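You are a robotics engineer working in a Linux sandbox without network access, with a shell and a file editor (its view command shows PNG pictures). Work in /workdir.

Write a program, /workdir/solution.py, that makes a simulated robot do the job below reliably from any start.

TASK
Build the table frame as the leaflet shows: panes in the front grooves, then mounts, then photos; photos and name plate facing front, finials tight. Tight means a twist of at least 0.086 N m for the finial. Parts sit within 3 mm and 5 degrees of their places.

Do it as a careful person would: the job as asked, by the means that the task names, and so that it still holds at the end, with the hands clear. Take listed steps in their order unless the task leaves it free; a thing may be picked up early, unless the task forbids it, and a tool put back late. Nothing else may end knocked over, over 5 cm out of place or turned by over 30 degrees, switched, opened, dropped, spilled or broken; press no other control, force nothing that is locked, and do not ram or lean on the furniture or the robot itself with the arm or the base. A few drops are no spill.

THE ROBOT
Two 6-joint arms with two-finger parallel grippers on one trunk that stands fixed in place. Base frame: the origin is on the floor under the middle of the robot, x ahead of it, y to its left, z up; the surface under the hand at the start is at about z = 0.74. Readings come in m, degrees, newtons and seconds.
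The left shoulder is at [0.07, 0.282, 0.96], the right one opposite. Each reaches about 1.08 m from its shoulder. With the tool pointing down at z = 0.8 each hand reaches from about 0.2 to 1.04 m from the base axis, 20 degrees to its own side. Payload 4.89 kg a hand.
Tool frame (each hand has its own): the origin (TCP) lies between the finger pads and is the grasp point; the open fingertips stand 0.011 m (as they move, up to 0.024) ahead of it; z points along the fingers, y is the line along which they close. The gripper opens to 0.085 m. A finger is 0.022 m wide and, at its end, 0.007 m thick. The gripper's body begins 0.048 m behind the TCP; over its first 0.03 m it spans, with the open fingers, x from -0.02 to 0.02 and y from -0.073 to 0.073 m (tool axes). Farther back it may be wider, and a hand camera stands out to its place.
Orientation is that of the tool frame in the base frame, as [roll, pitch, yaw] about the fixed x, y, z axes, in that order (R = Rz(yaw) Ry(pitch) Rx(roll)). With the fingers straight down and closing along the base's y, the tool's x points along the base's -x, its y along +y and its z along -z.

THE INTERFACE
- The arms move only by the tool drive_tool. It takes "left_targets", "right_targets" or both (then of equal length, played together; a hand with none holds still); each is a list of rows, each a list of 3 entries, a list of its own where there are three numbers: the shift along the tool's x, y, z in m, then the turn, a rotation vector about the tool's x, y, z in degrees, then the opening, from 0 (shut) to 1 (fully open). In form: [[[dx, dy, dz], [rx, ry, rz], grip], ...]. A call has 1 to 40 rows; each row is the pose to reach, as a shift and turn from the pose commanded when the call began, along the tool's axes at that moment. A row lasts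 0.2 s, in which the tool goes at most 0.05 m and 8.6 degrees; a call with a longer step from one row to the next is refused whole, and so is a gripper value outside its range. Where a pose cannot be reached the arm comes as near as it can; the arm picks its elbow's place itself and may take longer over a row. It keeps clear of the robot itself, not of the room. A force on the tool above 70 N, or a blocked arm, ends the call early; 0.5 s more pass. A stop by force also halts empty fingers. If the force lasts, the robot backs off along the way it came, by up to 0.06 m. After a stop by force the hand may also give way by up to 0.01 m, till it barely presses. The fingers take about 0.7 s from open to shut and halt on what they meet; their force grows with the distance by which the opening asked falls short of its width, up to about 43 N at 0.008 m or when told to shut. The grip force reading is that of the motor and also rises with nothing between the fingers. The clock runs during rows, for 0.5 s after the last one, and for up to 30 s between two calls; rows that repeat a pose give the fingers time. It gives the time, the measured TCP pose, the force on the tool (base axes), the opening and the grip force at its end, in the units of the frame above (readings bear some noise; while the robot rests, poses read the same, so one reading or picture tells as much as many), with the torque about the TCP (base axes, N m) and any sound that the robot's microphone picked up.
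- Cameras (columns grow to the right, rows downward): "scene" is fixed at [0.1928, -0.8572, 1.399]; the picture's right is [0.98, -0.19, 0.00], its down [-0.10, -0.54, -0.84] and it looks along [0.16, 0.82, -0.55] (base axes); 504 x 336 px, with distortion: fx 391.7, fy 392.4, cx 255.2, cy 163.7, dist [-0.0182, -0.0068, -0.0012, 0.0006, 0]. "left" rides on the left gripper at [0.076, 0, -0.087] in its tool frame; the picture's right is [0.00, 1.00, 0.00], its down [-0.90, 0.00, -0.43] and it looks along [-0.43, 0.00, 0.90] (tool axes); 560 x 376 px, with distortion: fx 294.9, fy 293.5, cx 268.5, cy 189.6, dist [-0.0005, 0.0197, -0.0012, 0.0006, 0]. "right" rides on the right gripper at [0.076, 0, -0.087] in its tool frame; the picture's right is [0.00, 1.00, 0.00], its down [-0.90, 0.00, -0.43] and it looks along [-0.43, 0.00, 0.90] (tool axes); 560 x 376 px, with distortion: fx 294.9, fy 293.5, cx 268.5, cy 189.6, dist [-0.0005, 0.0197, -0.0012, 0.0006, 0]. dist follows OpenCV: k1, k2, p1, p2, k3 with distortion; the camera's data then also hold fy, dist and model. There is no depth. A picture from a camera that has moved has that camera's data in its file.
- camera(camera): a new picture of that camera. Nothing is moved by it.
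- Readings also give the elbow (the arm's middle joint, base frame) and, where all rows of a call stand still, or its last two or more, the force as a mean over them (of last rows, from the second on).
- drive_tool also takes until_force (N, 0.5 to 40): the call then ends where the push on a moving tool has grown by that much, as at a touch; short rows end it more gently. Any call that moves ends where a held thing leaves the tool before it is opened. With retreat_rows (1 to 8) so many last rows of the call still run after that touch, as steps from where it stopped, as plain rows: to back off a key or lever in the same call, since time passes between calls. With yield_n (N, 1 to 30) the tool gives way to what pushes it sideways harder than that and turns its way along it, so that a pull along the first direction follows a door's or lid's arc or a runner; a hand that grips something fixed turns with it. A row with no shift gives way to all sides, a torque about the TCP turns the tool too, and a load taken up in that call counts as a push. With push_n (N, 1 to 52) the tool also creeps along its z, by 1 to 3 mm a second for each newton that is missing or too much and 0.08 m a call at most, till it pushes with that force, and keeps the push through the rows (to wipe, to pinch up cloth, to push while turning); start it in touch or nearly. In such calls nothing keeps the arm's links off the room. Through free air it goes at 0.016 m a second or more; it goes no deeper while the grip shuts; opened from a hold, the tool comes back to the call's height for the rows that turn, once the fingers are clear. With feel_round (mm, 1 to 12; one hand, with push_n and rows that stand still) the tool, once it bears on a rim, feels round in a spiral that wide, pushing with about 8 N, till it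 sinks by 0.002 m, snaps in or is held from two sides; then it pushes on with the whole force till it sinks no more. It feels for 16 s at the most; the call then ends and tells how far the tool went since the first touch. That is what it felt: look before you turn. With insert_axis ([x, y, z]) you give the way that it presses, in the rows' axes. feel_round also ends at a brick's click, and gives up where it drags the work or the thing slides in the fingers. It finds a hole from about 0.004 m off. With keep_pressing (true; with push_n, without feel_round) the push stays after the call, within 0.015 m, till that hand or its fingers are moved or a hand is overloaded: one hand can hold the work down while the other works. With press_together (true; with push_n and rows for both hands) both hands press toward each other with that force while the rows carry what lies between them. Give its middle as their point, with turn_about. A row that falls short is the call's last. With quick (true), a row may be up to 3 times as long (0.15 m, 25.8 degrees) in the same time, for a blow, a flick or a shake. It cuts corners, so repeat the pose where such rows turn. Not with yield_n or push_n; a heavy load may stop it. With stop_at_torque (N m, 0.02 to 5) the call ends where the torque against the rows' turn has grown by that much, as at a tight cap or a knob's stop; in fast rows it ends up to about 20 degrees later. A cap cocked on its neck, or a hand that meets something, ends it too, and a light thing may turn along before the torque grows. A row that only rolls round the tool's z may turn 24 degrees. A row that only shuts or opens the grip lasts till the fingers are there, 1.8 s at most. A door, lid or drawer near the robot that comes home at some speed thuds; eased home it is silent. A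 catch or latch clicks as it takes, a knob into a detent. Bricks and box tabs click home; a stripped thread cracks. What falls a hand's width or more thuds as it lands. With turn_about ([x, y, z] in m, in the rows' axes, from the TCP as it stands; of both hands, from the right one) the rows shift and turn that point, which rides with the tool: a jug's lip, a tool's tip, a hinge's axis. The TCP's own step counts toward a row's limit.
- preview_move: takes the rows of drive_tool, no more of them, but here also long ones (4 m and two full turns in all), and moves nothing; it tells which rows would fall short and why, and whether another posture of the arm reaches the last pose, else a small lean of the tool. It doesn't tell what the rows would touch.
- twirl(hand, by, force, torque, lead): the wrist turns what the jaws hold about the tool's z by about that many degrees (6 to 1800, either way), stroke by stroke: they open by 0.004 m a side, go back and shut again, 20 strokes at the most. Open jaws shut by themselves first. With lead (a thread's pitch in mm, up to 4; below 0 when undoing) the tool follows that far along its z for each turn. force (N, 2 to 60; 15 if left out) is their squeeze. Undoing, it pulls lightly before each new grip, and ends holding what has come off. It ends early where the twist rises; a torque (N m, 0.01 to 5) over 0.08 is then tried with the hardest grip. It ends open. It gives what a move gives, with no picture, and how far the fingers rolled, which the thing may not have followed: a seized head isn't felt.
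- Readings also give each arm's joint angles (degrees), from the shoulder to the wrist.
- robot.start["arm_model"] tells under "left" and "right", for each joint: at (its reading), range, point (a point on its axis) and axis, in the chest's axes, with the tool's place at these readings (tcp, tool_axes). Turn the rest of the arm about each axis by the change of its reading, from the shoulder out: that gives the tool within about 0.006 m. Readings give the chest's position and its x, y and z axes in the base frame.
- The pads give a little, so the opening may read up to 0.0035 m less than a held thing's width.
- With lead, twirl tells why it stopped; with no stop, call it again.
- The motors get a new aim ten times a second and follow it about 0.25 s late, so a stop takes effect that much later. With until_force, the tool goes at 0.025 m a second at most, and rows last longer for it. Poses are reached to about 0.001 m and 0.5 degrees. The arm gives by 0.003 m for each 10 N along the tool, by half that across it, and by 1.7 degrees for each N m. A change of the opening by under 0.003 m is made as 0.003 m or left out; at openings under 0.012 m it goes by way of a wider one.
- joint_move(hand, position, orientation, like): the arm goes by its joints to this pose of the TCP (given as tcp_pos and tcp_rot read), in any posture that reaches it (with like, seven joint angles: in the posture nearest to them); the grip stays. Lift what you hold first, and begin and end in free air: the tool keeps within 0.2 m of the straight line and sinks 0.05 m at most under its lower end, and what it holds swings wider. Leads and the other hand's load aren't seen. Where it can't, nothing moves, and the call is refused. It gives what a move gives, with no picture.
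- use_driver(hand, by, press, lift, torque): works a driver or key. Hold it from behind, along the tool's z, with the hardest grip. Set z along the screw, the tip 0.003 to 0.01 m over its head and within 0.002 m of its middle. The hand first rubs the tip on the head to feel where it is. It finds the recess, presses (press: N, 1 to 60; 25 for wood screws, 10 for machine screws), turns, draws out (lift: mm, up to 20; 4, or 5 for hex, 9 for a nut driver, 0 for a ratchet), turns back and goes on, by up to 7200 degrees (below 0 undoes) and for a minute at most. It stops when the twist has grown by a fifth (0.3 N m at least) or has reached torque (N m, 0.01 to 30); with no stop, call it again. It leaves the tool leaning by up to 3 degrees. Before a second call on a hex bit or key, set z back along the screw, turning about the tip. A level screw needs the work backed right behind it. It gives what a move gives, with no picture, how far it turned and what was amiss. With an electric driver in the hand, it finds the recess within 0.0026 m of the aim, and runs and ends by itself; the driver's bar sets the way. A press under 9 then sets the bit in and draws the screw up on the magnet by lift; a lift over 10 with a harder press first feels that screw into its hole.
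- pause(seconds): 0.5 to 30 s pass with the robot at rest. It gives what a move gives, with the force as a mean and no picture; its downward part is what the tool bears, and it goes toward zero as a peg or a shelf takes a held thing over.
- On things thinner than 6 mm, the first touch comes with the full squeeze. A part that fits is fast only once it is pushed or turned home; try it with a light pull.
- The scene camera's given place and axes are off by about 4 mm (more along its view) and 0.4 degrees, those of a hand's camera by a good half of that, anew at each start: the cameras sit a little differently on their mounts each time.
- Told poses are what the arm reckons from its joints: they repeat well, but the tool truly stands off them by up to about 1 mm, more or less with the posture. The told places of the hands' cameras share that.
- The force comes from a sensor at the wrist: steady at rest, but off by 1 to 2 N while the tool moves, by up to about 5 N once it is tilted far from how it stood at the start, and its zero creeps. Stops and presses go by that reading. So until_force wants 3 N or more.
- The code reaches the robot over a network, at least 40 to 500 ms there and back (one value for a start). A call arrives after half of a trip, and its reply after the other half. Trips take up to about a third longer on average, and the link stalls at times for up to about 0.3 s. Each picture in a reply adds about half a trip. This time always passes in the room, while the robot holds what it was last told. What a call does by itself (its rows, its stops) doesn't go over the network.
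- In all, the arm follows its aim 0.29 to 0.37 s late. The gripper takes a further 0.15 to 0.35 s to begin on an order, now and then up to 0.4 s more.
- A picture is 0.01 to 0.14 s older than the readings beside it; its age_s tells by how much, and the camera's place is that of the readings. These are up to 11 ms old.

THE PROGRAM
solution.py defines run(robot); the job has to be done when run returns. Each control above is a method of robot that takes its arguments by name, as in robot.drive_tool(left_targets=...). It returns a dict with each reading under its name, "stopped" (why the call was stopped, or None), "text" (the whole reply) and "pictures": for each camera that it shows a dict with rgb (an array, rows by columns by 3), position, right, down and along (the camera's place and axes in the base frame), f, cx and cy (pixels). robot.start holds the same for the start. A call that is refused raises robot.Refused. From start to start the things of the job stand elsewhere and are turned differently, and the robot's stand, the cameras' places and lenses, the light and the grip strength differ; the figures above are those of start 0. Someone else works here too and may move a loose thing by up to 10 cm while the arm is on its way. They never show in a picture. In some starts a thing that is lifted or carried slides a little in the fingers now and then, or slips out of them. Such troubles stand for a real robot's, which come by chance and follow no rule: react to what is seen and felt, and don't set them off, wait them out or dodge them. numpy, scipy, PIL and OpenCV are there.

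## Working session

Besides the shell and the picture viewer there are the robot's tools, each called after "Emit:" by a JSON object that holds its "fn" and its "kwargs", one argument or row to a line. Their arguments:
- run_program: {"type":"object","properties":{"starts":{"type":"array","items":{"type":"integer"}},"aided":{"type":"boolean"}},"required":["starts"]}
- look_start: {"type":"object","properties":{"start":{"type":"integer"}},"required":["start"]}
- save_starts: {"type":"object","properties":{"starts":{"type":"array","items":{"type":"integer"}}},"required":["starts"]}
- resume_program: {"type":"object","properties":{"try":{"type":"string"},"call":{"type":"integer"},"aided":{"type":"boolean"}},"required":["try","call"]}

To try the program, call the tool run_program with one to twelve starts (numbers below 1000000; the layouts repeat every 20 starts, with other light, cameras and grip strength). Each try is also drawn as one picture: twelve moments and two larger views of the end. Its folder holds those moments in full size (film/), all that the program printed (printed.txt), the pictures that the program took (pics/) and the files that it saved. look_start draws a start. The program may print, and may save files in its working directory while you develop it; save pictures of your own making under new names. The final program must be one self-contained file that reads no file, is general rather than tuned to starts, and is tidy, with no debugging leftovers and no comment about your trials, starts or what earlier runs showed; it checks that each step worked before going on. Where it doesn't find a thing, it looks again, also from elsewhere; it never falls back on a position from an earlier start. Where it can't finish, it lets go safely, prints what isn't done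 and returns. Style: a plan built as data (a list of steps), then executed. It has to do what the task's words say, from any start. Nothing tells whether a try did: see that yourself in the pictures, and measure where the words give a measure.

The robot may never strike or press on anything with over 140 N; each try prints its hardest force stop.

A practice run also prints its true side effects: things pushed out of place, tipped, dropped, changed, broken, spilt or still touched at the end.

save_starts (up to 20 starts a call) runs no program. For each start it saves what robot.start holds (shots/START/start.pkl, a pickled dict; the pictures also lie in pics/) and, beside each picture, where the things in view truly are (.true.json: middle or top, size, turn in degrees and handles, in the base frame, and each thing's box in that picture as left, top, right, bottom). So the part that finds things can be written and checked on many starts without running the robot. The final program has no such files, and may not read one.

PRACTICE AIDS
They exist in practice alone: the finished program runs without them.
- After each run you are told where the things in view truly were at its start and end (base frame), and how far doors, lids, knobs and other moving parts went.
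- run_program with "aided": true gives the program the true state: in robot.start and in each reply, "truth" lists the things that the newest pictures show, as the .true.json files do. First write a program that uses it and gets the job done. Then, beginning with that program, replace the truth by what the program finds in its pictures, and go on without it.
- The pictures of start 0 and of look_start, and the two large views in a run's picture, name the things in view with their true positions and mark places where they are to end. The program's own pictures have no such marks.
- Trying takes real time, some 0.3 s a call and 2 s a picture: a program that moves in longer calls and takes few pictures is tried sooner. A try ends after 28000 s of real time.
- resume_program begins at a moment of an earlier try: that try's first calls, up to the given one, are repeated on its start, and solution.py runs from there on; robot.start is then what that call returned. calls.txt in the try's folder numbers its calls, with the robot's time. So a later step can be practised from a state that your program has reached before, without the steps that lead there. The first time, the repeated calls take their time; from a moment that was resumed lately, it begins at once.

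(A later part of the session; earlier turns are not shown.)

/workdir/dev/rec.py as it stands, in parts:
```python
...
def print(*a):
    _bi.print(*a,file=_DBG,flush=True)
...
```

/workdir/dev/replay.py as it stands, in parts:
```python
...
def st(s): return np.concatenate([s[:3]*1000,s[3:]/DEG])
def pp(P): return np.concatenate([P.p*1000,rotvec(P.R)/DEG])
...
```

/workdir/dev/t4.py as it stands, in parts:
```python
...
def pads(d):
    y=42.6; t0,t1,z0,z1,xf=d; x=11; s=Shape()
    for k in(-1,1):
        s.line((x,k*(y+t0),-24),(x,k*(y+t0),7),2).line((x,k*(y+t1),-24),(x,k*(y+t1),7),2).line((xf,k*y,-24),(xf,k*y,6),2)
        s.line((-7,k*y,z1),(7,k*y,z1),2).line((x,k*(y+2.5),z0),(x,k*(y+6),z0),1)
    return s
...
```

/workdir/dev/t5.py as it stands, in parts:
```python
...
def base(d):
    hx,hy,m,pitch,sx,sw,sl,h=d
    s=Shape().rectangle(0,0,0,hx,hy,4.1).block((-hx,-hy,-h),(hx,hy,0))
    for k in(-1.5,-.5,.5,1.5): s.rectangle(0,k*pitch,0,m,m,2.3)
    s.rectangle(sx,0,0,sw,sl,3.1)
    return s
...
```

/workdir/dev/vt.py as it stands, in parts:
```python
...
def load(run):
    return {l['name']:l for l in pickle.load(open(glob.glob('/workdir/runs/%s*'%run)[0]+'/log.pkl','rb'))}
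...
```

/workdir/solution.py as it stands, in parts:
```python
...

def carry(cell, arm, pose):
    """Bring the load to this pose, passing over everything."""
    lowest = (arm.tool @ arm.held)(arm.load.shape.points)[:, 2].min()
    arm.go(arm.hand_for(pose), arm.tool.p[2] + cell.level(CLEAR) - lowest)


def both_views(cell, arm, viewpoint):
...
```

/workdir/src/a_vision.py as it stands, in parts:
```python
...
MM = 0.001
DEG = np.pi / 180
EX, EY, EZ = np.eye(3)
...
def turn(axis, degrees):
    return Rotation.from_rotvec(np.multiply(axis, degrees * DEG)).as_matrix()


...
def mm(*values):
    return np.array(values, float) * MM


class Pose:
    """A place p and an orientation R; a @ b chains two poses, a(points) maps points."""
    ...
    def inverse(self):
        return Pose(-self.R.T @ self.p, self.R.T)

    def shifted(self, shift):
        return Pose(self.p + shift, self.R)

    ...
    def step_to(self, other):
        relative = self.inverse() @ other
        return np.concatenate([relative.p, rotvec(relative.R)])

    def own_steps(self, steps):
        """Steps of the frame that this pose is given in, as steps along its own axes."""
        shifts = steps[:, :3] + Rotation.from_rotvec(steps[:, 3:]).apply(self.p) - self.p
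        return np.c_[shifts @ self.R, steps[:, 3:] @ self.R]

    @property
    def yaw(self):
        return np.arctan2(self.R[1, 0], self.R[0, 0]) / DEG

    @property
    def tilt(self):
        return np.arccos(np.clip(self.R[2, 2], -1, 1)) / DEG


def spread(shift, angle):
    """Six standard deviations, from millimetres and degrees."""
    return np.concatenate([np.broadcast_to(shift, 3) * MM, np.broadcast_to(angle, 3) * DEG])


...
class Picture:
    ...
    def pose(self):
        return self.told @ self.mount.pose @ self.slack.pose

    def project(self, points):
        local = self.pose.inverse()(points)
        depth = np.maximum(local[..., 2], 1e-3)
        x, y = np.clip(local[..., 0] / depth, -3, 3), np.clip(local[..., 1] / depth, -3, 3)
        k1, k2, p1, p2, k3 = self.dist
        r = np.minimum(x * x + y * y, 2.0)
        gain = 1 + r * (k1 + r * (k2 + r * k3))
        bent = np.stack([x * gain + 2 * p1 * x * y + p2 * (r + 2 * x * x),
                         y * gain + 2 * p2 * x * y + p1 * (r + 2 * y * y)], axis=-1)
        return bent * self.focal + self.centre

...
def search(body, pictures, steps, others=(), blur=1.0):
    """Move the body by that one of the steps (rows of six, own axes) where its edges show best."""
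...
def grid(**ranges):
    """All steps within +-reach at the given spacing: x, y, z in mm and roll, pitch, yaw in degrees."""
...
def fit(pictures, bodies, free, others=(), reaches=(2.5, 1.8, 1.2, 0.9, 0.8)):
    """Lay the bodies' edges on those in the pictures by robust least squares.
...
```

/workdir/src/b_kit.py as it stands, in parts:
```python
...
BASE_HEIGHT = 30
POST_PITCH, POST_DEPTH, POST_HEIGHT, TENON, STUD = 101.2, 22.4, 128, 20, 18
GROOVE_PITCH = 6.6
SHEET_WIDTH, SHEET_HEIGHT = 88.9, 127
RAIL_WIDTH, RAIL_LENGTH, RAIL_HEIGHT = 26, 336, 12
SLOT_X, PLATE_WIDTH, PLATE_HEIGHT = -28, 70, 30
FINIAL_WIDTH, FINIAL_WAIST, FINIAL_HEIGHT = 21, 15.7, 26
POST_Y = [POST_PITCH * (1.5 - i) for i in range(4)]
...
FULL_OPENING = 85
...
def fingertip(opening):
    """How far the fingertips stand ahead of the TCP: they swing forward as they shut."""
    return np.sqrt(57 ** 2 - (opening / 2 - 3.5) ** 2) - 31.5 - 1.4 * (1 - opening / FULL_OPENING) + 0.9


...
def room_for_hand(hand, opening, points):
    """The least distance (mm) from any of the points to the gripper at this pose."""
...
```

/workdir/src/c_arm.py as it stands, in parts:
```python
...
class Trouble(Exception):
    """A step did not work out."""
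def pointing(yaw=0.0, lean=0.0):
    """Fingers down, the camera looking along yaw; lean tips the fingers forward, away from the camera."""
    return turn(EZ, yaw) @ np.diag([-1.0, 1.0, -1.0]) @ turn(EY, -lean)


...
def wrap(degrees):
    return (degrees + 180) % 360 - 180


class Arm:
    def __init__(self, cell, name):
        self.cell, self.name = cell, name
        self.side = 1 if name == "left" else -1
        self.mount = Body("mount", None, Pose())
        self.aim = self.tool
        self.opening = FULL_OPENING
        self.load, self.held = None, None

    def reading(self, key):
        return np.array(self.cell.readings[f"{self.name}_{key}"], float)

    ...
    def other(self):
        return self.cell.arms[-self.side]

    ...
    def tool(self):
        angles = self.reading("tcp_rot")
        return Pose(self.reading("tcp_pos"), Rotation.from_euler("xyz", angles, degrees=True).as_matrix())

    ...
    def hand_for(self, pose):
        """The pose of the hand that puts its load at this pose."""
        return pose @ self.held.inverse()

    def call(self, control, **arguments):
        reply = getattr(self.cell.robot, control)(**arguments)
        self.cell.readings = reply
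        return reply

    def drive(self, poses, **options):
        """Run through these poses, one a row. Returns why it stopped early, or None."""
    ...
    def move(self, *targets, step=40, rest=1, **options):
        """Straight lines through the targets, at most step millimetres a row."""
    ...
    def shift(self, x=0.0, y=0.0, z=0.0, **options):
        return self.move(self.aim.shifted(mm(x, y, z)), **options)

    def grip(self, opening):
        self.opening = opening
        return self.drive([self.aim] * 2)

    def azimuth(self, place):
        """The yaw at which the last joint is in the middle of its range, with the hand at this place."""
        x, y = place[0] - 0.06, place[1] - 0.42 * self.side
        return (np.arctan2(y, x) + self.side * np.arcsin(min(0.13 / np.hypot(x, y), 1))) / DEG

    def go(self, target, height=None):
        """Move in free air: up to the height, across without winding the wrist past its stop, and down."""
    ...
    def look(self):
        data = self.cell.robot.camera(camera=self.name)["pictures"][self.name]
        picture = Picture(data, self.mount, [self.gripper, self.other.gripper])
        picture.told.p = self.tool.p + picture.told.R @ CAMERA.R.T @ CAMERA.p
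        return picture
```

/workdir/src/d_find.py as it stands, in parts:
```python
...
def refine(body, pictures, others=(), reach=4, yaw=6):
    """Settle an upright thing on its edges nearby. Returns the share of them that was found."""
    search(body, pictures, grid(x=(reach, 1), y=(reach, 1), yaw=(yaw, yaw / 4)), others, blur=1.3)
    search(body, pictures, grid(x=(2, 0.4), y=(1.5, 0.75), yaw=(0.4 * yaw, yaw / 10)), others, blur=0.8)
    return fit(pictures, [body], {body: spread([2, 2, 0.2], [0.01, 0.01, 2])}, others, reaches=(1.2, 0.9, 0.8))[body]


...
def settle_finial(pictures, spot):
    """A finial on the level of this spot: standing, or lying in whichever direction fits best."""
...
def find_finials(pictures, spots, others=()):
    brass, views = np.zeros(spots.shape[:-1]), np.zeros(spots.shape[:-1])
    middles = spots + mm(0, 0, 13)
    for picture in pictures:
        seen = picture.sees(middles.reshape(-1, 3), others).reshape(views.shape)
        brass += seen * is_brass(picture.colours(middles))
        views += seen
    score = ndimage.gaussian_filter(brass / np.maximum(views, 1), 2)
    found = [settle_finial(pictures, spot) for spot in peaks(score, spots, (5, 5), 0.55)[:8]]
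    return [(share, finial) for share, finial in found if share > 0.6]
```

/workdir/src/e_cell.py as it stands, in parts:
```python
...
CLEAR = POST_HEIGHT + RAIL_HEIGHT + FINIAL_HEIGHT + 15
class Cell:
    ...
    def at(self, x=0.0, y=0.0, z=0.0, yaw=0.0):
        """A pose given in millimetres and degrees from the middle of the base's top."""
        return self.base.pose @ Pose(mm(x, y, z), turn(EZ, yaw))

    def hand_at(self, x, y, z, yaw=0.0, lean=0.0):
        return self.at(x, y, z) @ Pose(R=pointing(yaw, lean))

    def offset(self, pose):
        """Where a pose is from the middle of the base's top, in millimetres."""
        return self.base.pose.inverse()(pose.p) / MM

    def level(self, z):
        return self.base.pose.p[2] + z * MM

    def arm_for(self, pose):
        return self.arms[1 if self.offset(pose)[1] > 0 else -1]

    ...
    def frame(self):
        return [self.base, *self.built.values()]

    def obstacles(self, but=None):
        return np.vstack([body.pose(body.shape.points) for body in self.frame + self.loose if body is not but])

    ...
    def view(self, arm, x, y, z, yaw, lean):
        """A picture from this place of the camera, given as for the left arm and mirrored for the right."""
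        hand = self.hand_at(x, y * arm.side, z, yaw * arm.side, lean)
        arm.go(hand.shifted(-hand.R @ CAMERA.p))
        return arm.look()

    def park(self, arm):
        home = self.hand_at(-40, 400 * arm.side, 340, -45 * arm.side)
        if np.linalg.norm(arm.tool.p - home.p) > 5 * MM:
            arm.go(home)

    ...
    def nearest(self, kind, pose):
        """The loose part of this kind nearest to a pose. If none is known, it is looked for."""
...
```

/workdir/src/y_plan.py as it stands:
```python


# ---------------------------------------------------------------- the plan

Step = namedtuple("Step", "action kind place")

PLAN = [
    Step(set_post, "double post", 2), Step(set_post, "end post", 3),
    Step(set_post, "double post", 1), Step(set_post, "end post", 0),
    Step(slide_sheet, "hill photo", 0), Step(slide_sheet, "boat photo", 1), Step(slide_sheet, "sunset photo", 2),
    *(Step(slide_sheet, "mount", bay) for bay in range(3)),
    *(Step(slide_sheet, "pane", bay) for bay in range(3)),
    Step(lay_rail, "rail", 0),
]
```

```bash
cd /workdir && python3 - <<'E'
p='src/a_vision.py'; s=open(p).read()
s=s.replace('''    def project(self, points):''','''    @property
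    def drift(self):
        """What takes a told pose of the hand to its true one."""
        return self.pose @ (self.told @ self.mount.pose).inverse()

    def project(self, points):''')
s+='''

def settle(body, pictures, freedom, others, searches):
    """Fit a body where it is thought to be. Each of the searches (steps, margin) counts only if it
    fits better by its margin, since close edges are easily taken for one another."""
    start, tried = body.pose, []
    for steps, margin in [(grid(), 0), *searches]:
        body.pose = start
        search(body, pictures, steps, others, blur=0.8)
        share = fit(pictures, [body], {body: freedom}, others, reaches=(1.2, 0.9, 0.8))[body]
        tried.append((share - margin, share, body.pose))
    _, share, body.pose = max(tried, key=lambda result: result[0])
    return share
'''
open(p,'w').write(s)
p='src/c_arm.py'; s=open(p).read()
s=s.replace("self.load, self.held = None, None","self.load, self.held, self.drift = None, None, Pose()")
s=s.replace('''        return pose @ self.held.inverse()
''','''        return self.drift.inverse() @ pose @ self.held.inverse()

    @property
    def load_pose(self):
        return self.drift @ self.tool @ self.held
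''')
open(p,'w').write(s)
p='src/b_kit.py'; s=open(p).read()
s=s.replace("SLOT_X, PLATE_WIDTH, PLATE_HEIGHT = -28, 70, 30","SLOT_X, SLOT_DEPTH, PLATE_WIDTH, PLATE_HEIGHT = -28, 8, 70, 30")
open(p,'w').write(s)
p='src/d_find.py'; s=open(p).read()
s=s.replace('''    return [(share, finial) for share, finial in found if share > 0.6]''','''    return distinct([(share, finial) for share, finial in found if share > 0.6])


def distinct(found):
    """Of finds at the same place, the best."""
    kept = []
    for share, part in sorted(found, key=lambda pair: -pair[0]):
        if all(np.linalg.norm(part.pose.p - other.pose.p) > 15 * MM for _, other in kept):
            kept.append((share, part))
    return kept''')
open(p,'w').write(s)
E
cat > src/f_build.py <<'E'


# ---------------------------------------------------------------- handling parts

Fitting = namedtuple("Fitting", "above entry span play")
Fitting.__doc__ = """How a part goes in (mm): it is watched at the height above and engages at the height entry;
it does so up to span either side of its middle, and has to be steady within play along x and y."""
NUDGES = [(0, 0), (0, 0), (0.5, 0), (-0.5, 0), (0, 0.8), (0, -0.8), (1, 0), (-1, 0), (0, 0), (0, 0)]


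def inspect(cell, arm, part):
    """Look at a loose part closely from two sides, since it may have been moved."""
    cell.park(arm.other)
    arm.opening = FULL_OPENING
    x, y, _ = cell.offset(part.pose)
    top = cell.offset(Pose(part.pose(part.shape.points).max(axis=0)))[2]
    pictures = []
    for back, yaw in ((30, -45), (0, -90)):
        hand = cell.hand_at(min(x - back, -110) if top < 20 else x - back, y, top + 75, yaw * arm.side)
        arm.go(hand, None if pictures else cell.level(CLEAR + 30))
        pictures.append(arm.look())
    before = part.pose  #D
    if part.name == "finial":
        share, seen = settle_finial(pictures, cell.at(x, y, -BASE_HEIGHT).p)
        part.pose = seen.pose
    else:
        share = refine(part, pictures, cell.frame, yaw=2 if part.name == "rail" else 6)
    print("  inspect", part.name, round(share, 2), cell.offset(part.pose), st(before.step_to(part.pose)))  #D
    if share < 0.45:
        cell.loose.remove(part)
        raise Trouble(f"the {part.name} is no longer where it was")


def roomiest(cell, part, hands, opening, enough):
    """The first of these poses of the hand that leaves enough room (mm), else the one that leaves most."""
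    points = cell.obstacles(but=part)
    rooms = [min(enough, *(room_for_hand(hand @ Pose(mm(0, 0, -back)), opening, points) for back in (0, 25, 50)))
             for hand in hands]
    print("  room", int(np.argmax(rooms)), max(rooms))  #D
    return hands[int(np.argmax(rooms))]


def take(cell, arm, part, hand, opening, width):
    """Come down along the fingers to this pose of the hand and grip the part, which is so wide (mm)."""
    arm.opening = opening
    arm.go(hand @ Pose(mm(0, 0, -50)))
    if arm.move(hand, step=10, until_force=8):
        raise Trouble(f"the fingers met something on the way to the {part.name}")
    arm.grip(0)
    print("  take", part.name, round(arm.width, 1), st(hand.step_to(arm.tool)), arm.force, arm.reading("grip_force"))  #D
    if not max(width - 3.5, 0.8) < arm.width < width + 2.5:
        raise Trouble(f"the fingers did not get hold of the {part.name}")
    held = arm.tool.inverse() @ part.pose
    across = held.R[:, np.abs(held.R[1]).argmax()]
    squared = Rotation.from_rotvec(np.cross(across * np.sign(across[1]), EY)).as_matrix() @ held.R
    middle = part.shape.points.mean(axis=0) * EZ
    arm.load, arm.held, arm.drift = part, Pose(held(middle) * (1, 0, 1), squared) @ Pose(-middle), Pose()
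    cell.loose.remove(part)


def carry(cell, arm, pose):
    """Bring the load to this pose, passing over everything."""
    lowest = arm.load_pose(arm.load.shape.points)[:, 2].min()
    arm.go(arm.hand_for(pose), arm.tool.p[2] + cell.level(CLEAR) - lowest)


def both_views(cell, arm, viewpoint):
    """Pictures of both hands, set right by the edges of the frame."""
    pictures = [arm.look(), cell.view(arm.other, *viewpoint)]
    slacks = {picture.slack: spread(0.7, 0.08) for picture in pictures}
    fit(pictures, cell.frame, slacks, [arm.load] if arm.load else [], reaches=(2, 1.2, 0.9))
    return pictures


def viewpoint_for(cell, arm, pose):
    return -170, cell.offset(pose)[1] * arm.other.side + 150, 278, -40, 32


def watch(cell, arm, viewpoint):
    """Measure with both cameras how the load sits in the hand; it may have slid along the pads."""
    part = arm.load
    part.pose = arm.load_pose
    pictures = both_views(cell, arm, viewpoint)
    arm.drift = pictures[0].drift
    part.pose = arm.load_pose
    own = np.abs(arm.held.R.T)
    freedom = np.concatenate([own @ mm(1, 0.3, 1), own @ (0.15, 0.4, 0.15) * DEG])
    slides = arm.held.own_steps(grid(x=(8, 1), z=(10, 1), pitch=(6, 0.5)))
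    share = settle(part, pictures, freedom, cell.frame, [(grid(z=(12, 0.5)), 0.02), (slides, 0.08)])
    print("  watch", round(share, 2), st(arm.load_pose.step_to(part.pose)), round(arm.width, 1))  #D
    if share < 0.35:
        raise Trouble(f"the {part.name} cannot be made out in the hand")
    arm.held = (arm.drift @ arm.tool).inverse() @ part.pose


def steady(arm, goal, fitting):
    """Bring the load over the goal. The arm's steps are coarser than the play, so it tries till one fits."""
    target = arm.hand_for(goal)
    stopped = arm.move(target, step=4, until_force=4)
    for count in range(10):
        error = goal.step_to(arm.load_pose)
        skew = abs(error[5]) * fitting.span
        if stopped or (np.abs(error[:2]) / MM + (skew, 0) < fitting.play).all():
            break
        target = target.shifted(-0.7 * goal.R @ (error[:3] * (1, 1, 0)))
        wiggle = turn(EZ, 1.5 * (-1) ** count * (skew > 0.6 * fitting.play[0]))
        arm.drive([target @ Pose(mm(0, 0, -6), wiggle)] * 2 + [target.shifted(mm(0, 0, 3)), target, target])
    print("  steady", count, bool(stopped), st(goal.step_to(arm.load_pose)))  #D
    return stopped


def feel_in(cell, arm, seat, fitting, viewpoint=None):
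    """Lower the load from above its seat till it has engaged; where it misses, measure anew."""
    carry(cell, arm, seat @ Pose(mm(0, 0, fitting.above)))
    for nudge in NUDGES:
        watch(cell, arm, viewpoint or viewpoint_for(cell, arm, seat))
        arm.move(arm.hand_for(seat @ Pose(mm(*nudge, fitting.above))))
        stopped = (steady(arm, seat @ Pose(mm(*nudge, fitting.entry + 3)), fitting)
                   or arm.shift(z=-3 - min(7, fitting.entry - 2), step=1, until_force=4))
        print("  probe", nudge, bool(stopped), st(seat.step_to(arm.load_pose)), arm.force)  #D
        if not stopped:
            return
        arm.shift(z=fitting.above - height_over(arm, seat), step=5)
    raise Trouble(f"the {arm.load.name} does not go in")


def height_over(arm, seat):
    return seat.step_to(arm.load_pose)[2] / MM


def lower(arm, seat, height=0.0, force=None):
    """Go on down to this height over the seat; with a force, till the load bears on its seat."""
    arm.shift(z=height + 2 * bool(force) - height_over(arm, seat), step=5, until_force=8)
    if force:
        arm.shift(z=-5 - force / 2, step=1, until_force=force)
    short = height_over(arm, seat) - height
    print("  lower", st(seat.step_to(arm.load_pose)), arm.force)  #D
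    if short > 7:
        raise Trouble(f"the {arm.load.name} sticks {short:.0f} mm short of its place")


def release(arm, opening, rise=60):
    arm.grip(opening)
    arm.load = None
    arm.move(arm.aim @ Pose(mm(0, 0, -rise)), step=15)
    arm.grip(FULL_OPENING)


def confirm(cell, arm, part, seat, viewpoint=None):
    """See that the part sits at its seat, and note where exactly."""
    pictures = both_views(cell, arm, viewpoint or viewpoint_for(cell, arm, seat))
    part.pose = seat
    share = settle(part, pictures, spread(1, [0.5, 0.5, 1.5]), cell.frame, [(grid(z=(24, 0.5)), 0.05)])
    error = seat.step_to(part.pose)
    print("  confirm", part.name, round(share, 2), st(error), REC.n, cell.readings["clock"])  #D
    if share < 0.35 or np.linalg.norm(error[:3]) > 2.5 * MM or np.linalg.norm(error[3:]) > 4 * DEG:
        raise Trouble(f"the {part.name} does not sit right")
    part.pose = seat.shifted(seat.R @ (error[:3] * (1, 1, 0)))


# ---------------------------------------------------------------- the steps

def set_post(cell, kind, place):
    facing = 180 if place == len(POST_Y) - 1 else 0
    seat = cell.at(0, POST_Y[place], 0, facing)
    post = cell.nearest(kind, seat)
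    arm = cell.arm_for(post.pose)
    inspect(cell, arm, post)
    grasp = Pose(mm(0, 0, POST_HEIGHT - 8), pointing(-90 * arm.side - facing))
    take(cell, arm, post, post.pose @ grasp, 38, POST_DEPTH)
    arm.shift(z=40, step=10)
    feel_in(cell, arm, seat, Fitting(TENON + 12, TENON, 6, (0.45, 0.45)))
    lower(arm, seat, force=15)
    release(arm, 38)
    confirm(cell, arm, post, seat)
    return post


def post_tops(cell):
    posts = {place: part for (kind, place), part in cell.built.items() if kind.endswith("post")}
    return np.array([cell.offset(posts[place].pose @ Pose(mm(0, 0, POST_HEIGHT))) for place in sorted(posts)])


def slide_sheet(cell, kind, bay):
    """A sheet with a neighbour behind it is let go just above that one, and slides down the rest."""
    groove = {"pane": -1, "mount": 0}.get(kind, 1)
    left, right = post_tops(cell)[bay:bay + 2]
    (x, y, _), (dx, dy, _) = (left + right) / 2, left - right
    seat = cell.at(x + groove * GROOVE_PITCH, y, 0, -np.arctan2(dx, dy) / DEG)
    sheet = cell.nearest(kind, seat)
    arm = cell.arm_for(sheet.pose)
    inspect(cell, arm, sheet)
    depth = 24 if groove == 1 else 17
    grasp = Pose(mm(0, 0, SHEET_HEIGHT + fingertip(3) - depth), pointing(-90 * arm.side))
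    take(cell, arm, sheet, sheet.pose @ grasp, 20, 2.6)
    arm.shift(z=30, step=10)
    feel_in(cell, arm, seat, Fitting(POST_HEIGHT + STUD + 12, POST_HEIGHT, SHEET_WIDTH / 2, (0.45, 0.6)))
    if groove == 1:
        lower(arm, seat, force=5)
    else:
        lower(arm, seat, height=fingertip(3) - arm.held.p[2] / MM + SHEET_HEIGHT + 1.5)
    release(arm, 14)
    confirm(cell, arm, sheet, seat)
    return sheet


def lay_rail(cell, kind, place):
    """The rail lies close to the frame, so the hand leans away as far as it has to."""
    tops = post_tops(cell)
    slope, x = np.polyfit(tops[:, 1], tops[:, 0], 1)
    seat = cell.at(x, tops[:, 1].mean(), POST_HEIGHT, -np.arctan(slope) / DEG)
    rail = cell.nearest(kind, seat)
    arm = cell.arm_for(rail.pose)
    inspect(cell, arm, rail)
    opening, upright = 36, Pose(mm(0, 0, fingertip(RAIL_WIDTH)), pointing(-90 * arm.side))
    hands = [rail.pose @ Pose(mm(0, y, 2 + 25 * np.sin(lean * DEG)), turn(EY, -lean)) @ upright
             for lean in (0, 4, 8, 12) for y in (0, 15, -15)]
    take(cell, arm, rail, roomiest(cell, rail, hands, opening, 5), opening, RAIL_WIDTH)
    arm.move(arm.aim @ Pose(mm(0, 0, -60)), step=10)
    viewpoint = (-190, 200, 290, -45, 35)
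    feel_in(cell, arm, seat, Fitting(STUD + 12, STUD, POST_Y[0], (0.7, 0.5)), viewpoint)
    lower(arm, seat, force=10)
    release(arm, opening)
    confirm(cell, arm, rail, seat, viewpoint)
    return rail


def stand_up(cell, arm, finial):
    """Take a lying finial with the camera on the side of its ball, tip the hand back and set it down."""
    opening, reach = 34, fingertip(FINIAL_WIDTH)
    ball = cell.base.pose.R.T @ finial.pose.R[:, 2]
    middle = arm.azimuth(finial.pose.p)
    yaw = middle + np.clip(wrap(np.arctan2(-ball[1], -ball[0]) / DEG - middle), -162, 162)
    x, y, z = cell.offset(finial.pose)
    hands = [cell.hand_at(x, y, z, yaw, lean) @ Pose(mm(0, 0, 8.5 - 14 * np.sin(lean * DEG) - reach))
             for lean in (25, 15, 5)]
    take(cell, arm, finial, roomiest(cell, finial, hands, opening, 5), opening, FINIAL_WIDTH)
    arm.shift(z=70, step=15)
    lean = max(np.arctan2(arm.held.R[0, 2], -arm.held.R[2, 2]) / DEG, 0)
    R = cell.base.pose.R @ pointing(90 * arm.side, -min(lean, 70))
    spots = [cell.at(x, y * arm.side, FINIAL_WAIST - BASE_HEIGHT) for y in (100, 70, 40, 10, -20, -50) for x in (-115, -105)]
    hand = roomiest(cell, finial, [Pose(spot.p - R @ arm.held.p, R) for spot in spots], opening, 12)
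    print("  stand", lean, pp(arm.held), cell.offset(hand))  #D
    arm.go(Pose(hand.p + mm(0, 0, 110), R), cell.level(CLEAR + 40))
    arm.move(hand.shifted(mm(0, 0, 10)), step=15, until_force=6)
    arm.shift(z=-16, step=1, until_force=4)
    finial.pose = Pose(arm.load_pose.p)
    print("  stood", cell.offset(finial.pose), arm.force)  #D
    cell.loose.append(finial)
    arm.grip(opening)
    arm.load = None
    arm.move(arm.aim @ Pose(mm(0, 0, -35)), step=10)
    arm.shift(z=100)


def screw_finial(cell, kind, place):
    x, y, z = post_tops(cell)[place]
    seat = cell.at(x, y, z + RAIL_HEIGHT + FINIAL_WAIST)
    finial = cell.nearest(kind, seat)
    arm = cell.arm_for(finial.pose)
    inspect(cell, arm, finial)
    for _ in range(2):
        if finial.pose.tilt > 45:
            stand_up(cell, arm, finial)
            inspect(cell, arm, finial)
    if finial.pose.tilt > 45:
        raise Trouble("the finial does not stay on its foot")
    opening, over = 34, mm(0, 0, 6 - FINIAL_WAIST + fingertip(FINIAL_WIDTH))
    hands = [Pose(finial.pose.p + over, pointing(-yaw * arm.side)) for yaw in (90, 70, 110, 45, 20, 0)]
    hand = roomiest(cell, finial, hands, opening, 6)
    finial.pose = Pose(finial.pose.p, hand.R @ pointing(-90 * arm.side).T)
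    take(cell, arm, finial, hand, opening, FINIAL_WIDTH)
    arm.shift(z=40, step=10)
    thread = STUD - RAIL_HEIGHT
    fitting = Fitting(thread + 12, thread, 0, (0.5, 0.5))
    carry(cell, arm, seat @ Pose(mm(0, 0, fitting.above)))
    watch(cell, arm, viewpoint_for(cell, arm, seat))
    cell.park(arm.other)
    steady(arm, seat @ Pose(mm(0, 0, thread + 3)), fitting)
    globals()["VERBOSE"] = True  #D
    arm.shift(z=-12, step=1, until_force=4)
    print("  on stud", st(seat.step_to(arm.load_pose)))  #D
    for _ in range(4):
        reply = arm.call("twirl", hand=arm.name, by=900, lead=1.0, torque=0.12)
        arm.aim = arm.tool
        print("  twirl", st(seat.step_to(arm.load_pose)), reply["stopped"])  #D
        if reply["stopped"]:
            break
    globals()["VERBOSE"] = False  #D
    release(arm, opening)
    confirm(cell, arm, finial, seat)
    return finial


def set_plate(cell, kind, place):
    """The slot is too close to the frame for fingers on the plate's faces, so they take its ends."""
    seat = cell.at(SLOT_X, 0, -SLOT_DEPTH)
    plate = cell.nearest(kind, seat)
    arm = cell.arm_for(plate.pose)
    inspect(cell, arm, plate)
    grasp = Pose(mm(0, 0, 16), pointing(0, 22)) @ Pose(mm(0, 0, -fingertip(PLATE_WIDTH)))
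    globals()["VERBOSE"] = True  #D
    take(cell, arm, plate, plate.pose @ grasp, FULL_OPENING, PLATE_WIDTH)
    arm.shift(z=45, step=10)
    viewpoint = (-120, 270, 150, -70, 35)
    feel_in(cell, arm, seat, Fitting(SLOT_DEPTH + 12, SLOT_DEPTH, PLATE_WIDTH / 2, (0.5, 0.4)), viewpoint)
    lower(arm, seat, force=6)
    release(arm, FULL_OPENING)
    confirm(cell, arm, plate, seat, viewpoint)
    return plate
E
python3 - <<'E'
p='/workdir/src/y_plan.py'; s=open(p).read()
s=s.replace('''    Step(lay_rail, "rail", 0),
''','''    Step(lay_rail, "rail", 0),
    *(Step(screw_finial, "finial", place) for place in (1, 0, 2, 3)),
    Step(set_plate, "name plate", 0),
''')
open(p,'w').write(s)
p='/workdir/src/f_build.py'; s=open(p).read()
s=s.replace('''def carry(cell, arm, pose):
    """Bring the load to this pose, passing over everything."""
    lowest = arm.load_pose(arm.load.shape.points)[:, 2].min()
    arm.go(arm.hand_for(pose), arm.tool.p[2] + cell.level(CLEAR) - lowest)
''','''def carry(cell, arm, pose):
    """Bring the load to this pose, passing over everything."""
    lowest = arm.load_pose(arm.load.shape.points)[:, 2].min()
    clear = 25 if arm.load.name == "name plate" else CLEAR
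    arm.go(arm.hand_for(pose), arm.tool.p[2] + cell.level(clear) - lowest)
''')
open(p,'w').write(s)
E
dev/mk.sh e6 && python3 - <<'E'
import sys; sys.path.insert(0,'/workdir/dev')
from replay import *
for L in (25,15,5):
    H=Pose(R=pointing(0,L)); F=Pose(R=turn(EZ,180)@turn(EY,90)); held=H.inverse()@F
    lean=np.arctan2(held.R[0,2],-held.R[2,2])/DEG
    print(L,lean,(pointing(90,-lean)@held.R)[:,2], fingertip(21),fingertip(34), (H@Pose(mm(0,0,8.5-14*np.sin(L*DEG)-fingertip(21))))(mm([11,0,fingertip(21)],[-11,0,fingertip(21)]))*1000)
E
```

```text
25 64.99999999999999 [-0.  0.  1.] 24.91442484786498 23.938244825924198 [[-8.88  0.   -6.99]
 [11.06  0.    2.31]]
15 74.99999999999999 [-0. -0.  1.] 24.91442484786498 23.938244825924198 [[-9.36  0.   -7.56]
 [11.89  0.   -1.86]]
5 84.99999999999999 [-0. -0.  1.] 24.91442484786498 23.938244825924198 [[-10.32   0.    -8.21]
 [ 11.59   0.    -6.29]]
```

Emit:
{"fn": "run_program", "kwargs": {
  "starts": [0,4,5,7,9],
  "aided": true
}}

```text
start 0: the program crashed; ended at 749 s after 356 calls; force stops 0; side effects: none; picture: runs/011_start0/film.png
truly, at the start (base frame, m): end post middle [0.317, 0.2, 0.835], turned -90.0 degrees; double grooved post middle [0.417, 0.2, 0.835], turned -90.0 degrees; double grooved post middle [0.417, -0.3, 0.835], turned -90.0 degrees; end post middle [0.317, -0.3, 0.835], turned -90.0 degrees; small pane middle [0.302, 0.315, 0.815], turned -90.0 degrees; small window mount middle [0.562, 0.315, 0.815], turned -90.0 degrees; hill photo middle [0.417, -0.422, 0.815], turned -90.0 degrees; small pane middle [0.387, 0.315, 0.815], turned -90.0 degrees; small window mount middle [0.562, 0.195, 0.815], turned -90.0 degrees; boat photo middle [0.532, -0.408, 0.815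], turned -90.0 degrees; small pane middle [0.472, 0.315, 0.815], turned -90.0 degrees; small window mount middle [0.562, -0.29, 0.815], turned -90.0 degrees; sunset photo middle [0.302, -0.408, 0.815], turned -90.0 degrees; top rail middle [0.359, -0.05, 0.758], turned -90.0 degrees; name plate middle [0.299, -0.05, 0.767], turned -90.0 degrees; finial middle [0.299, 0.09, 0.765], turned -90.0 degrees
truly, at the end (base frame, m): end post middle [0.462, 0.102, 0.845], turned -90.0 degrees; double grooved post middle [0.462, 0.001, 0.845], turned -90.0 degrees; double grooved post middle [0.462, -0.1, 0.845], turned -90.0 degrees; end post middle [0.462, -0.202, 0.845], turned 90.0 degrees; small pane middle [0.456, -0.152, 0.845], turned -90.0 degrees; small window mount middle [0.462, -0.151, 0.845], turned -90.0 degrees; hill photo middle [0.469, 0.052, 0.845], turned -90.0 degrees; small pane middle [0.455, -0.049, 0.845], turned -90.0 degrees; small window mount middle [0.462, 0.052, 0.845], turned -90.0 degrees; boat photo middle [0.469, -0.05, 0.845], turned -90.0 degrees; small pane middle [0.456, 0.052, 0.845], turned -90.0 degrees; small window mount middle [0.463, -0.05, 0.845], turned -90.0 degrees; sunset photo middle [0.469, -0.151, 0.845], turned -90.0 degrees; top rail middle [0.359, -0.05, 0.758], turned -90.0 degrees; name plate middle [0.299, -0.05, 0.767], turned -90.0 degrees; finial middle [0.299, 0.09, 0.765], turned -90.0 degrees
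Traceback (most recent call last):
  File "solution.py", line 1326, in run
    cell.built[step.kind,step.place]=step.action(cell,step.kind,step.place); snapshot(cell,i)
                                     ~~~~~~~~~~~^^^^^^^^^^^^^^^^^^^^^^^^^^^
  File "solution.py", line 1140, in slide_sheet
    feel_in(cell, arm, seat, Fitting(POST_HEIGHT + STUD + 12, POST_HEIGHT, SHEET_WIDTH / 2, (0.45, 0.6)))
    ~~~~~~~^^^^^^^^^^^^^^^^^^^^^^^^^^^^^^^^^^^^^^^^^^^^^^^^^^^^^^^^^^^^^^^^^^^^^^^^^^^^^^^^^^^^^^^^^^^^^^
  File "solution.py", line 1057, in feel_in
    carry(cell, arm, seat @ Pose(mm(0, 0, fitting.above)))
    ~~~~~^^^^^^^^^^^^^^^^^^^^^^^^^^^^^^^^^^^^^^^^^^^^^^^^^
  File "solution.py", line 1007, in carry
    arm.go(arm.hand_for(pose), arm.tool.p[2] + cell.level(clear) - lowest)
    ~~~~~~^^^^^^^^^^^^^^^^^^^^^^^^^^^^^^^^^^^^^^^^^^^^^^^^^^^^^^^^^^^^^^^^
  File "solution.py", line 615, in go
    raise Trouble(f"the {self.name} arm did not get where it was sent ({stopped or 'it fell short'})")
<run_path>.Trouble: the left arm did not get where it was sent (stopped in row 20 (left hand): the held thing left the tool; the commanded pose is now the measured one)

start 4: the program crashed; ended at 853 s after 418 calls; force stops 0; side effects: none; picture: runs/011_start4/film.png
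truly, at the start (base frame, m): end post middle [0.317, 0.2, 0.835], turned -90.0 degrees; double grooved post middle [0.417, 0.2, 0.835], turned -90.0 degrees; double grooved post middle [0.417, -0.3, 0.835], turned -90.0 degrees; end post middle [0.317, -0.3, 0.835], turned -90.0 degrees; small pane middle [0.302, 0.315, 0.815], turned -90.0 degrees; small window mount middle [0.562, 0.315, 0.815], turned -90.0 degrees; hill photo middle [0.417, -0.422, 0.815], turned -90.0 degrees; small pane middle [0.387, 0.315, 0.815], turned -90.0 degrees; small window mount middle [0.562, 0.195, 0.815], turned -90.0 degrees; boat photo middle [0.532, -0.408, 0.815], turned -90.0 degrees; small pane middle [0.472, 0.315, 0.815], turned -90.0 degrees; small window mount middle [0.562, -0.29, 0.815], turned -90.0 degrees; sunset photo middle [0.302, -0.408, 0.815], turned -90.0 degrees; top rail middle [0.385, -0.013, 0.758], turned 94.0 degrees; name plate middle [0.299, -0.05, 0.767], turned -90.0 degrees; finial middle [0.304, 0.153, 0.762], turned 112.0 degrees
truly, at the end (base frame, m): end post middle [0.462, 0.102, 0.845], turned -90.0 degrees; double grooved post middle [0.462, 0.0, 0.845], turned -90.0 degrees; double grooved post middle [0.462, -0.101, 0.845], turned -90.0 degrees; end post middle [0.462, -0.202, 0.845], turned 90.0 degrees; small pane middle [0.456, -0.151, 0.845], turned -90.0 degrees; small window mount middle [0.462, -0.151, 0.845], turned -90.0 degrees; hill photo middle [0.469, 0.051, 0.845], turned -90.0 degrees; small pane middle [0.456, -0.05, 0.845], turned -90.0 degrees; small window mount middle [0.462, 0.051, 0.845], turned -90.0 degrees; boat photo middle [0.469, -0.049, 0.845], turned -90.0 degrees; small pane middle [0.456, 0.051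, 0.845], turned -90.0 degrees; small window mount middle [0.462, -0.049, 0.845], turned -90.0 degrees; sunset photo middle [0.469, -0.151, 0.845], turned -90.0 degrees; top rail middle [0.462, -0.05, 0.916], turned 90.0 degrees; name plate middle [0.299, -0.05, 0.767], turned -90.0 degrees; finial middle [0.304, 0.153, 0.762], turned 112.0 degrees
Traceback (most recent call last):
  File "solution.py", line 1326, in run
    cell.built[step.kind,step.place]=step.action(cell,step.kind,step.place); snapshot(cell,i)
                                     ~~~~~~~~~~~^^^^^^^^^^^^^^^^^^^^^^^^^^^
  File "solution.py", line 1208, in screw_finial
    inspect(cell, arm, finial)
    ~~~~~~~^^^^^^^^^^^^^^^^^^^
  File "solution.py", line 973, in inspect
    raise Trouble(f"the {part.name} is no longer where it was")
<run_path>.Trouble: the finial is no longer where it was

start 5: the program ran to its end; ended at 1669 s after 546 calls; force stops 0; side effects: none; picture: runs/011_start5/film.png
truly, at the start (base frame, m): end post middle [0.317, 0.2, 0.835], turned -90.0 degrees; double grooved post middle [0.417, 0.2, 0.835], turned -90.0 degrees; double grooved post middle [0.417, -0.3, 0.835], turned -90.0 degrees; end post middle [0.317, -0.3, 0.835], turned -90.0 degrees; small window mount middle [0.562, 0.315, 0.815], turned -90.0 degrees; hill photo middle [0.417, -0.422, 0.815], turned -90.0 degrees; small pane middle [0.387, 0.315, 0.815], turned -90.0 degrees; small window mount middle [0.562, 0.195, 0.815], turned -90.0 degrees; boat photo middle [0.532, -0.408, 0.815], turned -90.0 degrees; small pane middle [0.472, 0.315, 0.815], turned -90.0 degrees; small window mount middle [0.562, -0.29, 0.815], turned -90.0 degrees; sunset photo middle [0.302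, -0.408, 0.815], turned -90.0 degrees; top rail middle [0.363, -0.022, 0.758], turned -92.0 degrees; name plate middle [0.299, -0.05, 0.767], turned -90.0 degrees; finial middle [0.314, 0.117, 0.762], turned 114.0 degrees; finial middle [0.299, 0.03, 0.765], turned -90.0 degrees
truly, at the end (base frame, m): end post middle [0.462, 0.102, 0.845], turned -92.0 degrees; double grooved post middle [0.462, 0.001, 0.845], turned -91.0 degrees; double grooved post middle [0.462, -0.1, 0.845], turned -92.0 degrees; end post middle [0.462, -0.202, 0.845], turned 88.0 degrees; small pane middle [0.456, -0.151, 0.845], turned -90.0 degrees; small window mount middle [0.463, -0.151, 0.845], turned -90.0 degrees; hill photo middle [0.417, -0.423, 0.815], turned -90.0 degrees; small pane middle [0.455, -0.05, 0.845], turned -90.0 degrees; small window mount middle [0.462, 0.052, 0.845], turned -90.0 degrees; boat photo middle [0.469, -0.05, 0.845], turned -90.0 degrees; small pane middle [0.456, 0.052, 0.845], turned -90.0 degrees; small window mount middle [0.462, -0.05, 0.845], turned -90.0 degrees; sunset photo middle [0.469, -0.152, 0.845], turned -90.0 degrees; top rail middle [0.463, -0.051, 0.916], turned -90.0 degrees; name plate middle [0.434, -0.05, 0.788], turned -90.0 degrees; finial middle [0.462, 0.102, 0.935], turned 96.0 degrees

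start 7: the program ran to its end; ended at 1819 s after 570 calls; force stops 0; side effects: none; picture: runs/011_start7/film.png
truly, at the start (base frame, m): end post middle [0.317, 0.2, 0.835], turned -90.0 degrees; double grooved post middle [0.417, 0.2, 0.835], turned -90.0 degrees; double grooved post middle [0.417, -0.3, 0.835], turned -90.0 degrees; end post middle [0.317, -0.3, 0.835], turned -90.0 degrees; small pane middle [0.302, 0.315, 0.815], turned -90.0 degrees; small window mount middle [0.562, 0.315, 0.815], turned -90.0 degrees; hill photo middle [0.417, -0.422, 0.815], turned -90.0 degrees; small pane middle [0.387, 0.315, 0.815], turned -90.0 degrees; small window mount middle [0.562, 0.195, 0.815], turned -90.0 degrees; boat photo middle [0.532, -0.408, 0.815], turned -90.0 degrees; small pane middle [0.472, 0.315, 0.815], turned -90.0 degrees; small window mount middle [0.562, -0.29, 0.815], turned -90.0 degrees; sunset photo middle [0.302, -0.408, 0.815], turned -90.0 degrees; top rail middle [0.367, -0.09, 0.758], turned 93.0 degrees; name plate middle [0.299, -0.05, 0.767], turned -90.0 degrees; finial middle [0.304, 0.139, 0.762], turned -144.0 degrees
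truly, at the end (base frame, m): end post middle [0.463, 0.102, 0.845], turned -91.0 degrees; double grooved post middle [0.462, 0.001, 0.845], turned -92.0 degrees; double grooved post middle [0.462, -0.101, 0.845], turned -92.0 degrees; end post middle [0.463, -0.202, 0.845], turned 89.0 degrees; small pane middle [0.456, -0.152, 0.845], turned -90.0 degrees; small window mount middle [0.463, -0.152, 0.845], turned -90.0 degrees; hill photo middle [0.469, 0.052, 0.845], turned -90.0 degrees; small pane middle [0.456, -0.049, 0.845], turned -89.0 degrees; small window mount middle [0.463, 0.052, 0.845], turned -90.0 degrees; boat photo middle [0.469, -0.051, 0.845], turned -90.0 degrees; small pane middle [0.456, 0.052, 0.845], turned -90.0 degrees; small window mount middle [0.462, -0.051, 0.845], turned -89.0 degrees; sunset photo middle [0.469, -0.152, 0.845], turned -90.0 degrees; top rail middle [0.463, -0.051, 0.916], turned 90.0 degrees; name plate middle [0.434, -0.05, 0.788], turned -90.0 degrees; finial middle [0.463, 0.102, 0.935], turned 141.0 degrees

start 9: the program crashed; ended at 479 s after 260 calls; force stops 0; side effects: none; picture: runs/011_start9/film.png
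truly, at the start (base frame, m): end post middle [0.317, 0.2, 0.835], turned -90.0 degrees; double grooved post middle [0.417, 0.2, 0.835], turned -90.0 degrees; double grooved post middle [0.417, -0.3, 0.835], turned -90.0 degrees; end post middle [0.317, -0.3, 0.835], turned -90.0 degrees; small pane middle [0.302, 0.315, 0.815], turned -90.0 degrees; small window mount middle [0.562, 0.315, 0.815], turned -90.0 degrees; hill photo middle [0.417, -0.422, 0.815], turned -90.0 degrees; small pane middle [0.387, 0.315, 0.815], turned -90.0 degrees; small window mount middle [0.562, 0.195, 0.815], turned -90.0 degrees; boat photo middle [0.532, -0.408, 0.815], turned -90.0 degrees; small pane middle [0.472, 0.315, 0.815], turned -90.0 degrees; small window mount middle [0.562, -0.29, 0.815], turned -90.0 degrees; sunset photo middle [0.302, -0.408, 0.815], turned -90.0 degrees; top rail middle [0.359, -0.05, 0.758], turned -90.0 degrees; name plate middle [0.299, -0.05, 0.767], turned -90.0 degrees; finial middle [0.286, 0.136, 0.762], turned -13.0 degrees
truly, at the end (base frame, m): end post middle [0.462, 0.102, 0.845], turned -89.0 degrees; double grooved post middle [0.462, 0.001, 0.845], turned -90.0 degrees; double grooved post middle [0.462, -0.1, 0.845], turned -91.0 degrees; end post middle [0.462, -0.202, 0.845], turned 91.0 degrees; small pane middle [0.302, 0.315, 0.815], turned -90.0 degrees; small window mount middle [0.562, 0.315, 0.815], turned -90.0 degrees; hill photo middle [0.469, 0.052, 0.845], turned -90.0 degrees; small pane middle [0.387, 0.315, 0.815], turned -90.0 degrees; small window mount middle [0.462, 0.051, 0.845], turned -90.0 degrees; boat photo middle [0.469, -0.05, 0.845], turned -90.0 degrees; small pane middle [0.472, 0.315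, 0.815], turned -90.0 degrees; small window mount middle [0.496, -0.29, 0.771], turned -90.0 degrees; sunset photo middle [0.468, -0.151, 0.845], turned -90.0 degrees; top rail middle [0.359, -0.05, 0.758], turned -90.0 degrees; name plate middle [0.299, -0.05, 0.767], turned -90.0 degrees; finial middle [0.286, 0.136, 0.762], turned -13.0 degrees
Traceback (most recent call last):
  File "solution.py", line 1326, in run
    cell.built[step.kind,step.place]=step.action(cell,step.kind,step.place); snapshot(cell,i)
                                     ~~~~~~~~~~~^^^^^^^^^^^^^^^^^^^^^^^^^^^
  File "solution.py", line 1140, in slide_sheet
    feel_in(cell, arm, seat, Fitting(POST_HEIGHT + STUD + 12, POST_HEIGHT, SHEET_WIDTH / 2, (0.45, 0.6)))
    ~~~~~~~^^^^^^^^^^^^^^^^^^^^^^^^^^^^^^^^^^^^^^^^^^^^^^^^^^^^^^^^^^^^^^^^^^^^^^^^^^^^^^^^^^^^^^^^^^^^^^
  File "solution.py", line 1057, in feel_in
    carry(cell, arm, seat @ Pose(mm(0, 0, fitting.above)))
    ~~~~~^^^^^^^^^^^^^^^^^^^^^^^^^^^^^^^^^^^^^^^^^^^^^^^^^
  File "solution.py", line 1007, in carry
    arm.go(arm.hand_for(pose), arm.tool.p[2] + cell.level(clear) - lowest)
    ~~~~~~^^^^^^^^^^^^^^^^^^^^^^^^^^^^^^^^^^^^^^^^^^^^^^^^^^^^^^^^^^^^^^^^
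  File "solution.py", line 615, in go
    raise Trouble(f"the {self.name} arm did not get where it was sent ({stopped or 'it fell short'})")
<run_path>.Trouble: the right arm did not get where it was sent (stopped in row 5 (right hand): the held thing left the tool; the commanded pose is now the measured one)
```

```bash
cd /workdir; c(){ sed 's/  */ /g; s/\[ /[/g' | cut -c1-${1:-200}; }; echo ==0; tail -5 runs/011_start0/dbg.txt | c 330; echo ==9; tail -5 runs/011_start9/dbg.txt | c 330; echo ==4; tail -12 runs/011_start4/dbg.txt | c; echo ==5; grep -A14 '^4 hill' runs/011_start5/dbg.txt | c 330; for s in 0 4 5 7 9; do echo $s probes $(grep -c probe runs/011_start$s/dbg.txt) missed $(grep -c 'probe.*True' runs/011_start$s/dbg.txt); done
```

```text
==0
 confirm pane 0.8 [-0. 0.6 0.09 0.05 -0.04 0.23] 346 724.2
12 pane 2
 inspect pane 0.75 [-160.11 365.48 -29.24] [-0.17 0.11 0.33 -0. -0. -0.05]
 take pane 2.2 [0.16 -0.18 -0.39 -0.1 0.3 -0.27] [-0.7 0.6 1.6] 36.3
 #356 drive l t=749 [453.6 -152. 1076.4] [-179.9, -0.2, 89.7] F [-0.6, 1.0, 1.0] T [-0.16, -0.04, 0.04] w 0.0 30.7 heard: thud | stopped in row 20 (left hand): the held thing left the tool; the commanded pose is now the measured one
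==9
 confirm mount 0.85 [0.55 0.17 0. 0.18 -0.21 0.31] 250 459.9
8 mount 1
 inspect mount 0.86 [100.24 -239.82 -29.76] [-0.12 0.36 0.26 -0. -0. -0.3 ]
 take mount 2.3 [0.91 0.14 0.44 0.29 0.2 -0.09] [0.4 0.2 -0.4] 27.0
 #260 drive r t=479 [562.1 -289.9 1059.5] [-179.5, -0.2, -90.2] F [0.2, -0.3, -0.4] T [0.04, 0.06, 0.0] w 0.0 26.7 stopped in row 5 (right hand): the held thing left the tool; the commanded pose is now the measured one
==4
 confirm rail 0.8 [-0.23 0.09 0.05 0.05 0.26 -0.04] 397 799.3
14 finial 1
 inspect finial 0.72 [-171.86 94.68 -19.18] [-0.81 0.24 -0.21 0.83 0. -0. ]
 room 1 5
 take finial 20.3 [-0.39 0.34 -0.2 0.08 -0.4 -0.07] [-1.6 -1.9 1.1] 26.5
 #406 drive l t=820 [294.6 43.4 852.2] [-179.9, 15.3, -15.0] F [-1.4, -1.1, 0.0] T [0.13, -0.17, -0.05] w 0.0 21.7 stopped in row 6 (left hand): the held thing left the tool; the commanded pose is now
 room 4 1.9999999983393337
 stand 74.60005870548156 [0.54 0. 20.23 143.19 0. 109.08] [-115. 59.2 -7.88]
 #409 drive l t=836 [346.5 10.2 787.6] [179.5, -69.8, -89.6] F [-0.5, -3.0, 0.1] T [0.16, -0.08, 0.14] w 0.0 20.9 the left forearm leant on something, up to 28 N | stops so far: 1 | stopped in row 8 (
 #410 drive l t=837 [346.9 10.2 788. ] [-179.9, -69.8, -90.1] F [-0.3, -1.8, 0.4] T [0.15, -0.07, 0.11] w 0.0 21.0 the left forearm leant on something, up to 81 N | hardest press of base, trunk or arm
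 stood [-114.69 40.69 -0.21] [-0.3 -1.8 0.4]
 inspect finial 0.06 [-113.65 33.5 -14.29] [1.04 -7.19 -14.08 -0. -0. 0. ]
==5
4 hill photo 0
 inspect hill photo 0.83 [-44.85 -371.71 -29.55] [-0.06 0.4 0.36 -0. -0. -0.23]
 take hill photo 2.9 [-0.06 0.24 -0.26 0.2 0.3 0.08] [-0.6 0.5 -0.6] 27.7
 #149 drive r t=279 [416.9 -422. 910. ] [-179.7, -0.3, -90.4] F [-0.6, 0.6, -1.1] T [-0.09, -0.06, 0.0] w 0.0 26.2 stopped in row 5 (right hand): the held thing left the tool; the commanded pose is now the measured one
 watch 0.37 [-0.03 19.16 2.65 5.05 -0.02 -0.02] 0.0
 steady 1 False [0.27 -0.35 -0.12 -0.11 0.22 -0.03]
 probe (0, 0) False [0.06 -0.24 120.78 -0.11 0.22 -0.03] [-0.2 0.4 -0.7]
 lower [0.06 0.35 -5.22 -0.11 0.22 -0.03] [0.1 0.7 -0.1]
 confirm hill photo 0.45 [0.14 -0.07 -0.12 0.22 -0.06 0.18] 165 310.3
5 boat photo 1
 inspect boat photo 0.88 [70.24 -357.81 -29.63] [-0. 0.34 0.44 0. -0. -0.13]
 take boat photo 2.9 [-0.69 -0.37 0.27 0.2 -0.1 -0.04] [-0.4 0.6 0.3] 28.6
 watch 0.82 [-0.01 0.33 0.41 0.03 -0.06 0.07] 2.9
 steady 1 False [0.06 -0.32 0.15 -0.14 0.08 0.02]
 probe (0, 0) False [0.35 -0.52 121.25 -0.14 0.08 0.02] [-0.4 -0.1 -0.9]
0 probes 13 missed 1
4 probes 14 missed 0
5 probes 15 missed 0
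7 probes 15 missed 0
9 probes 8 missed 0
```

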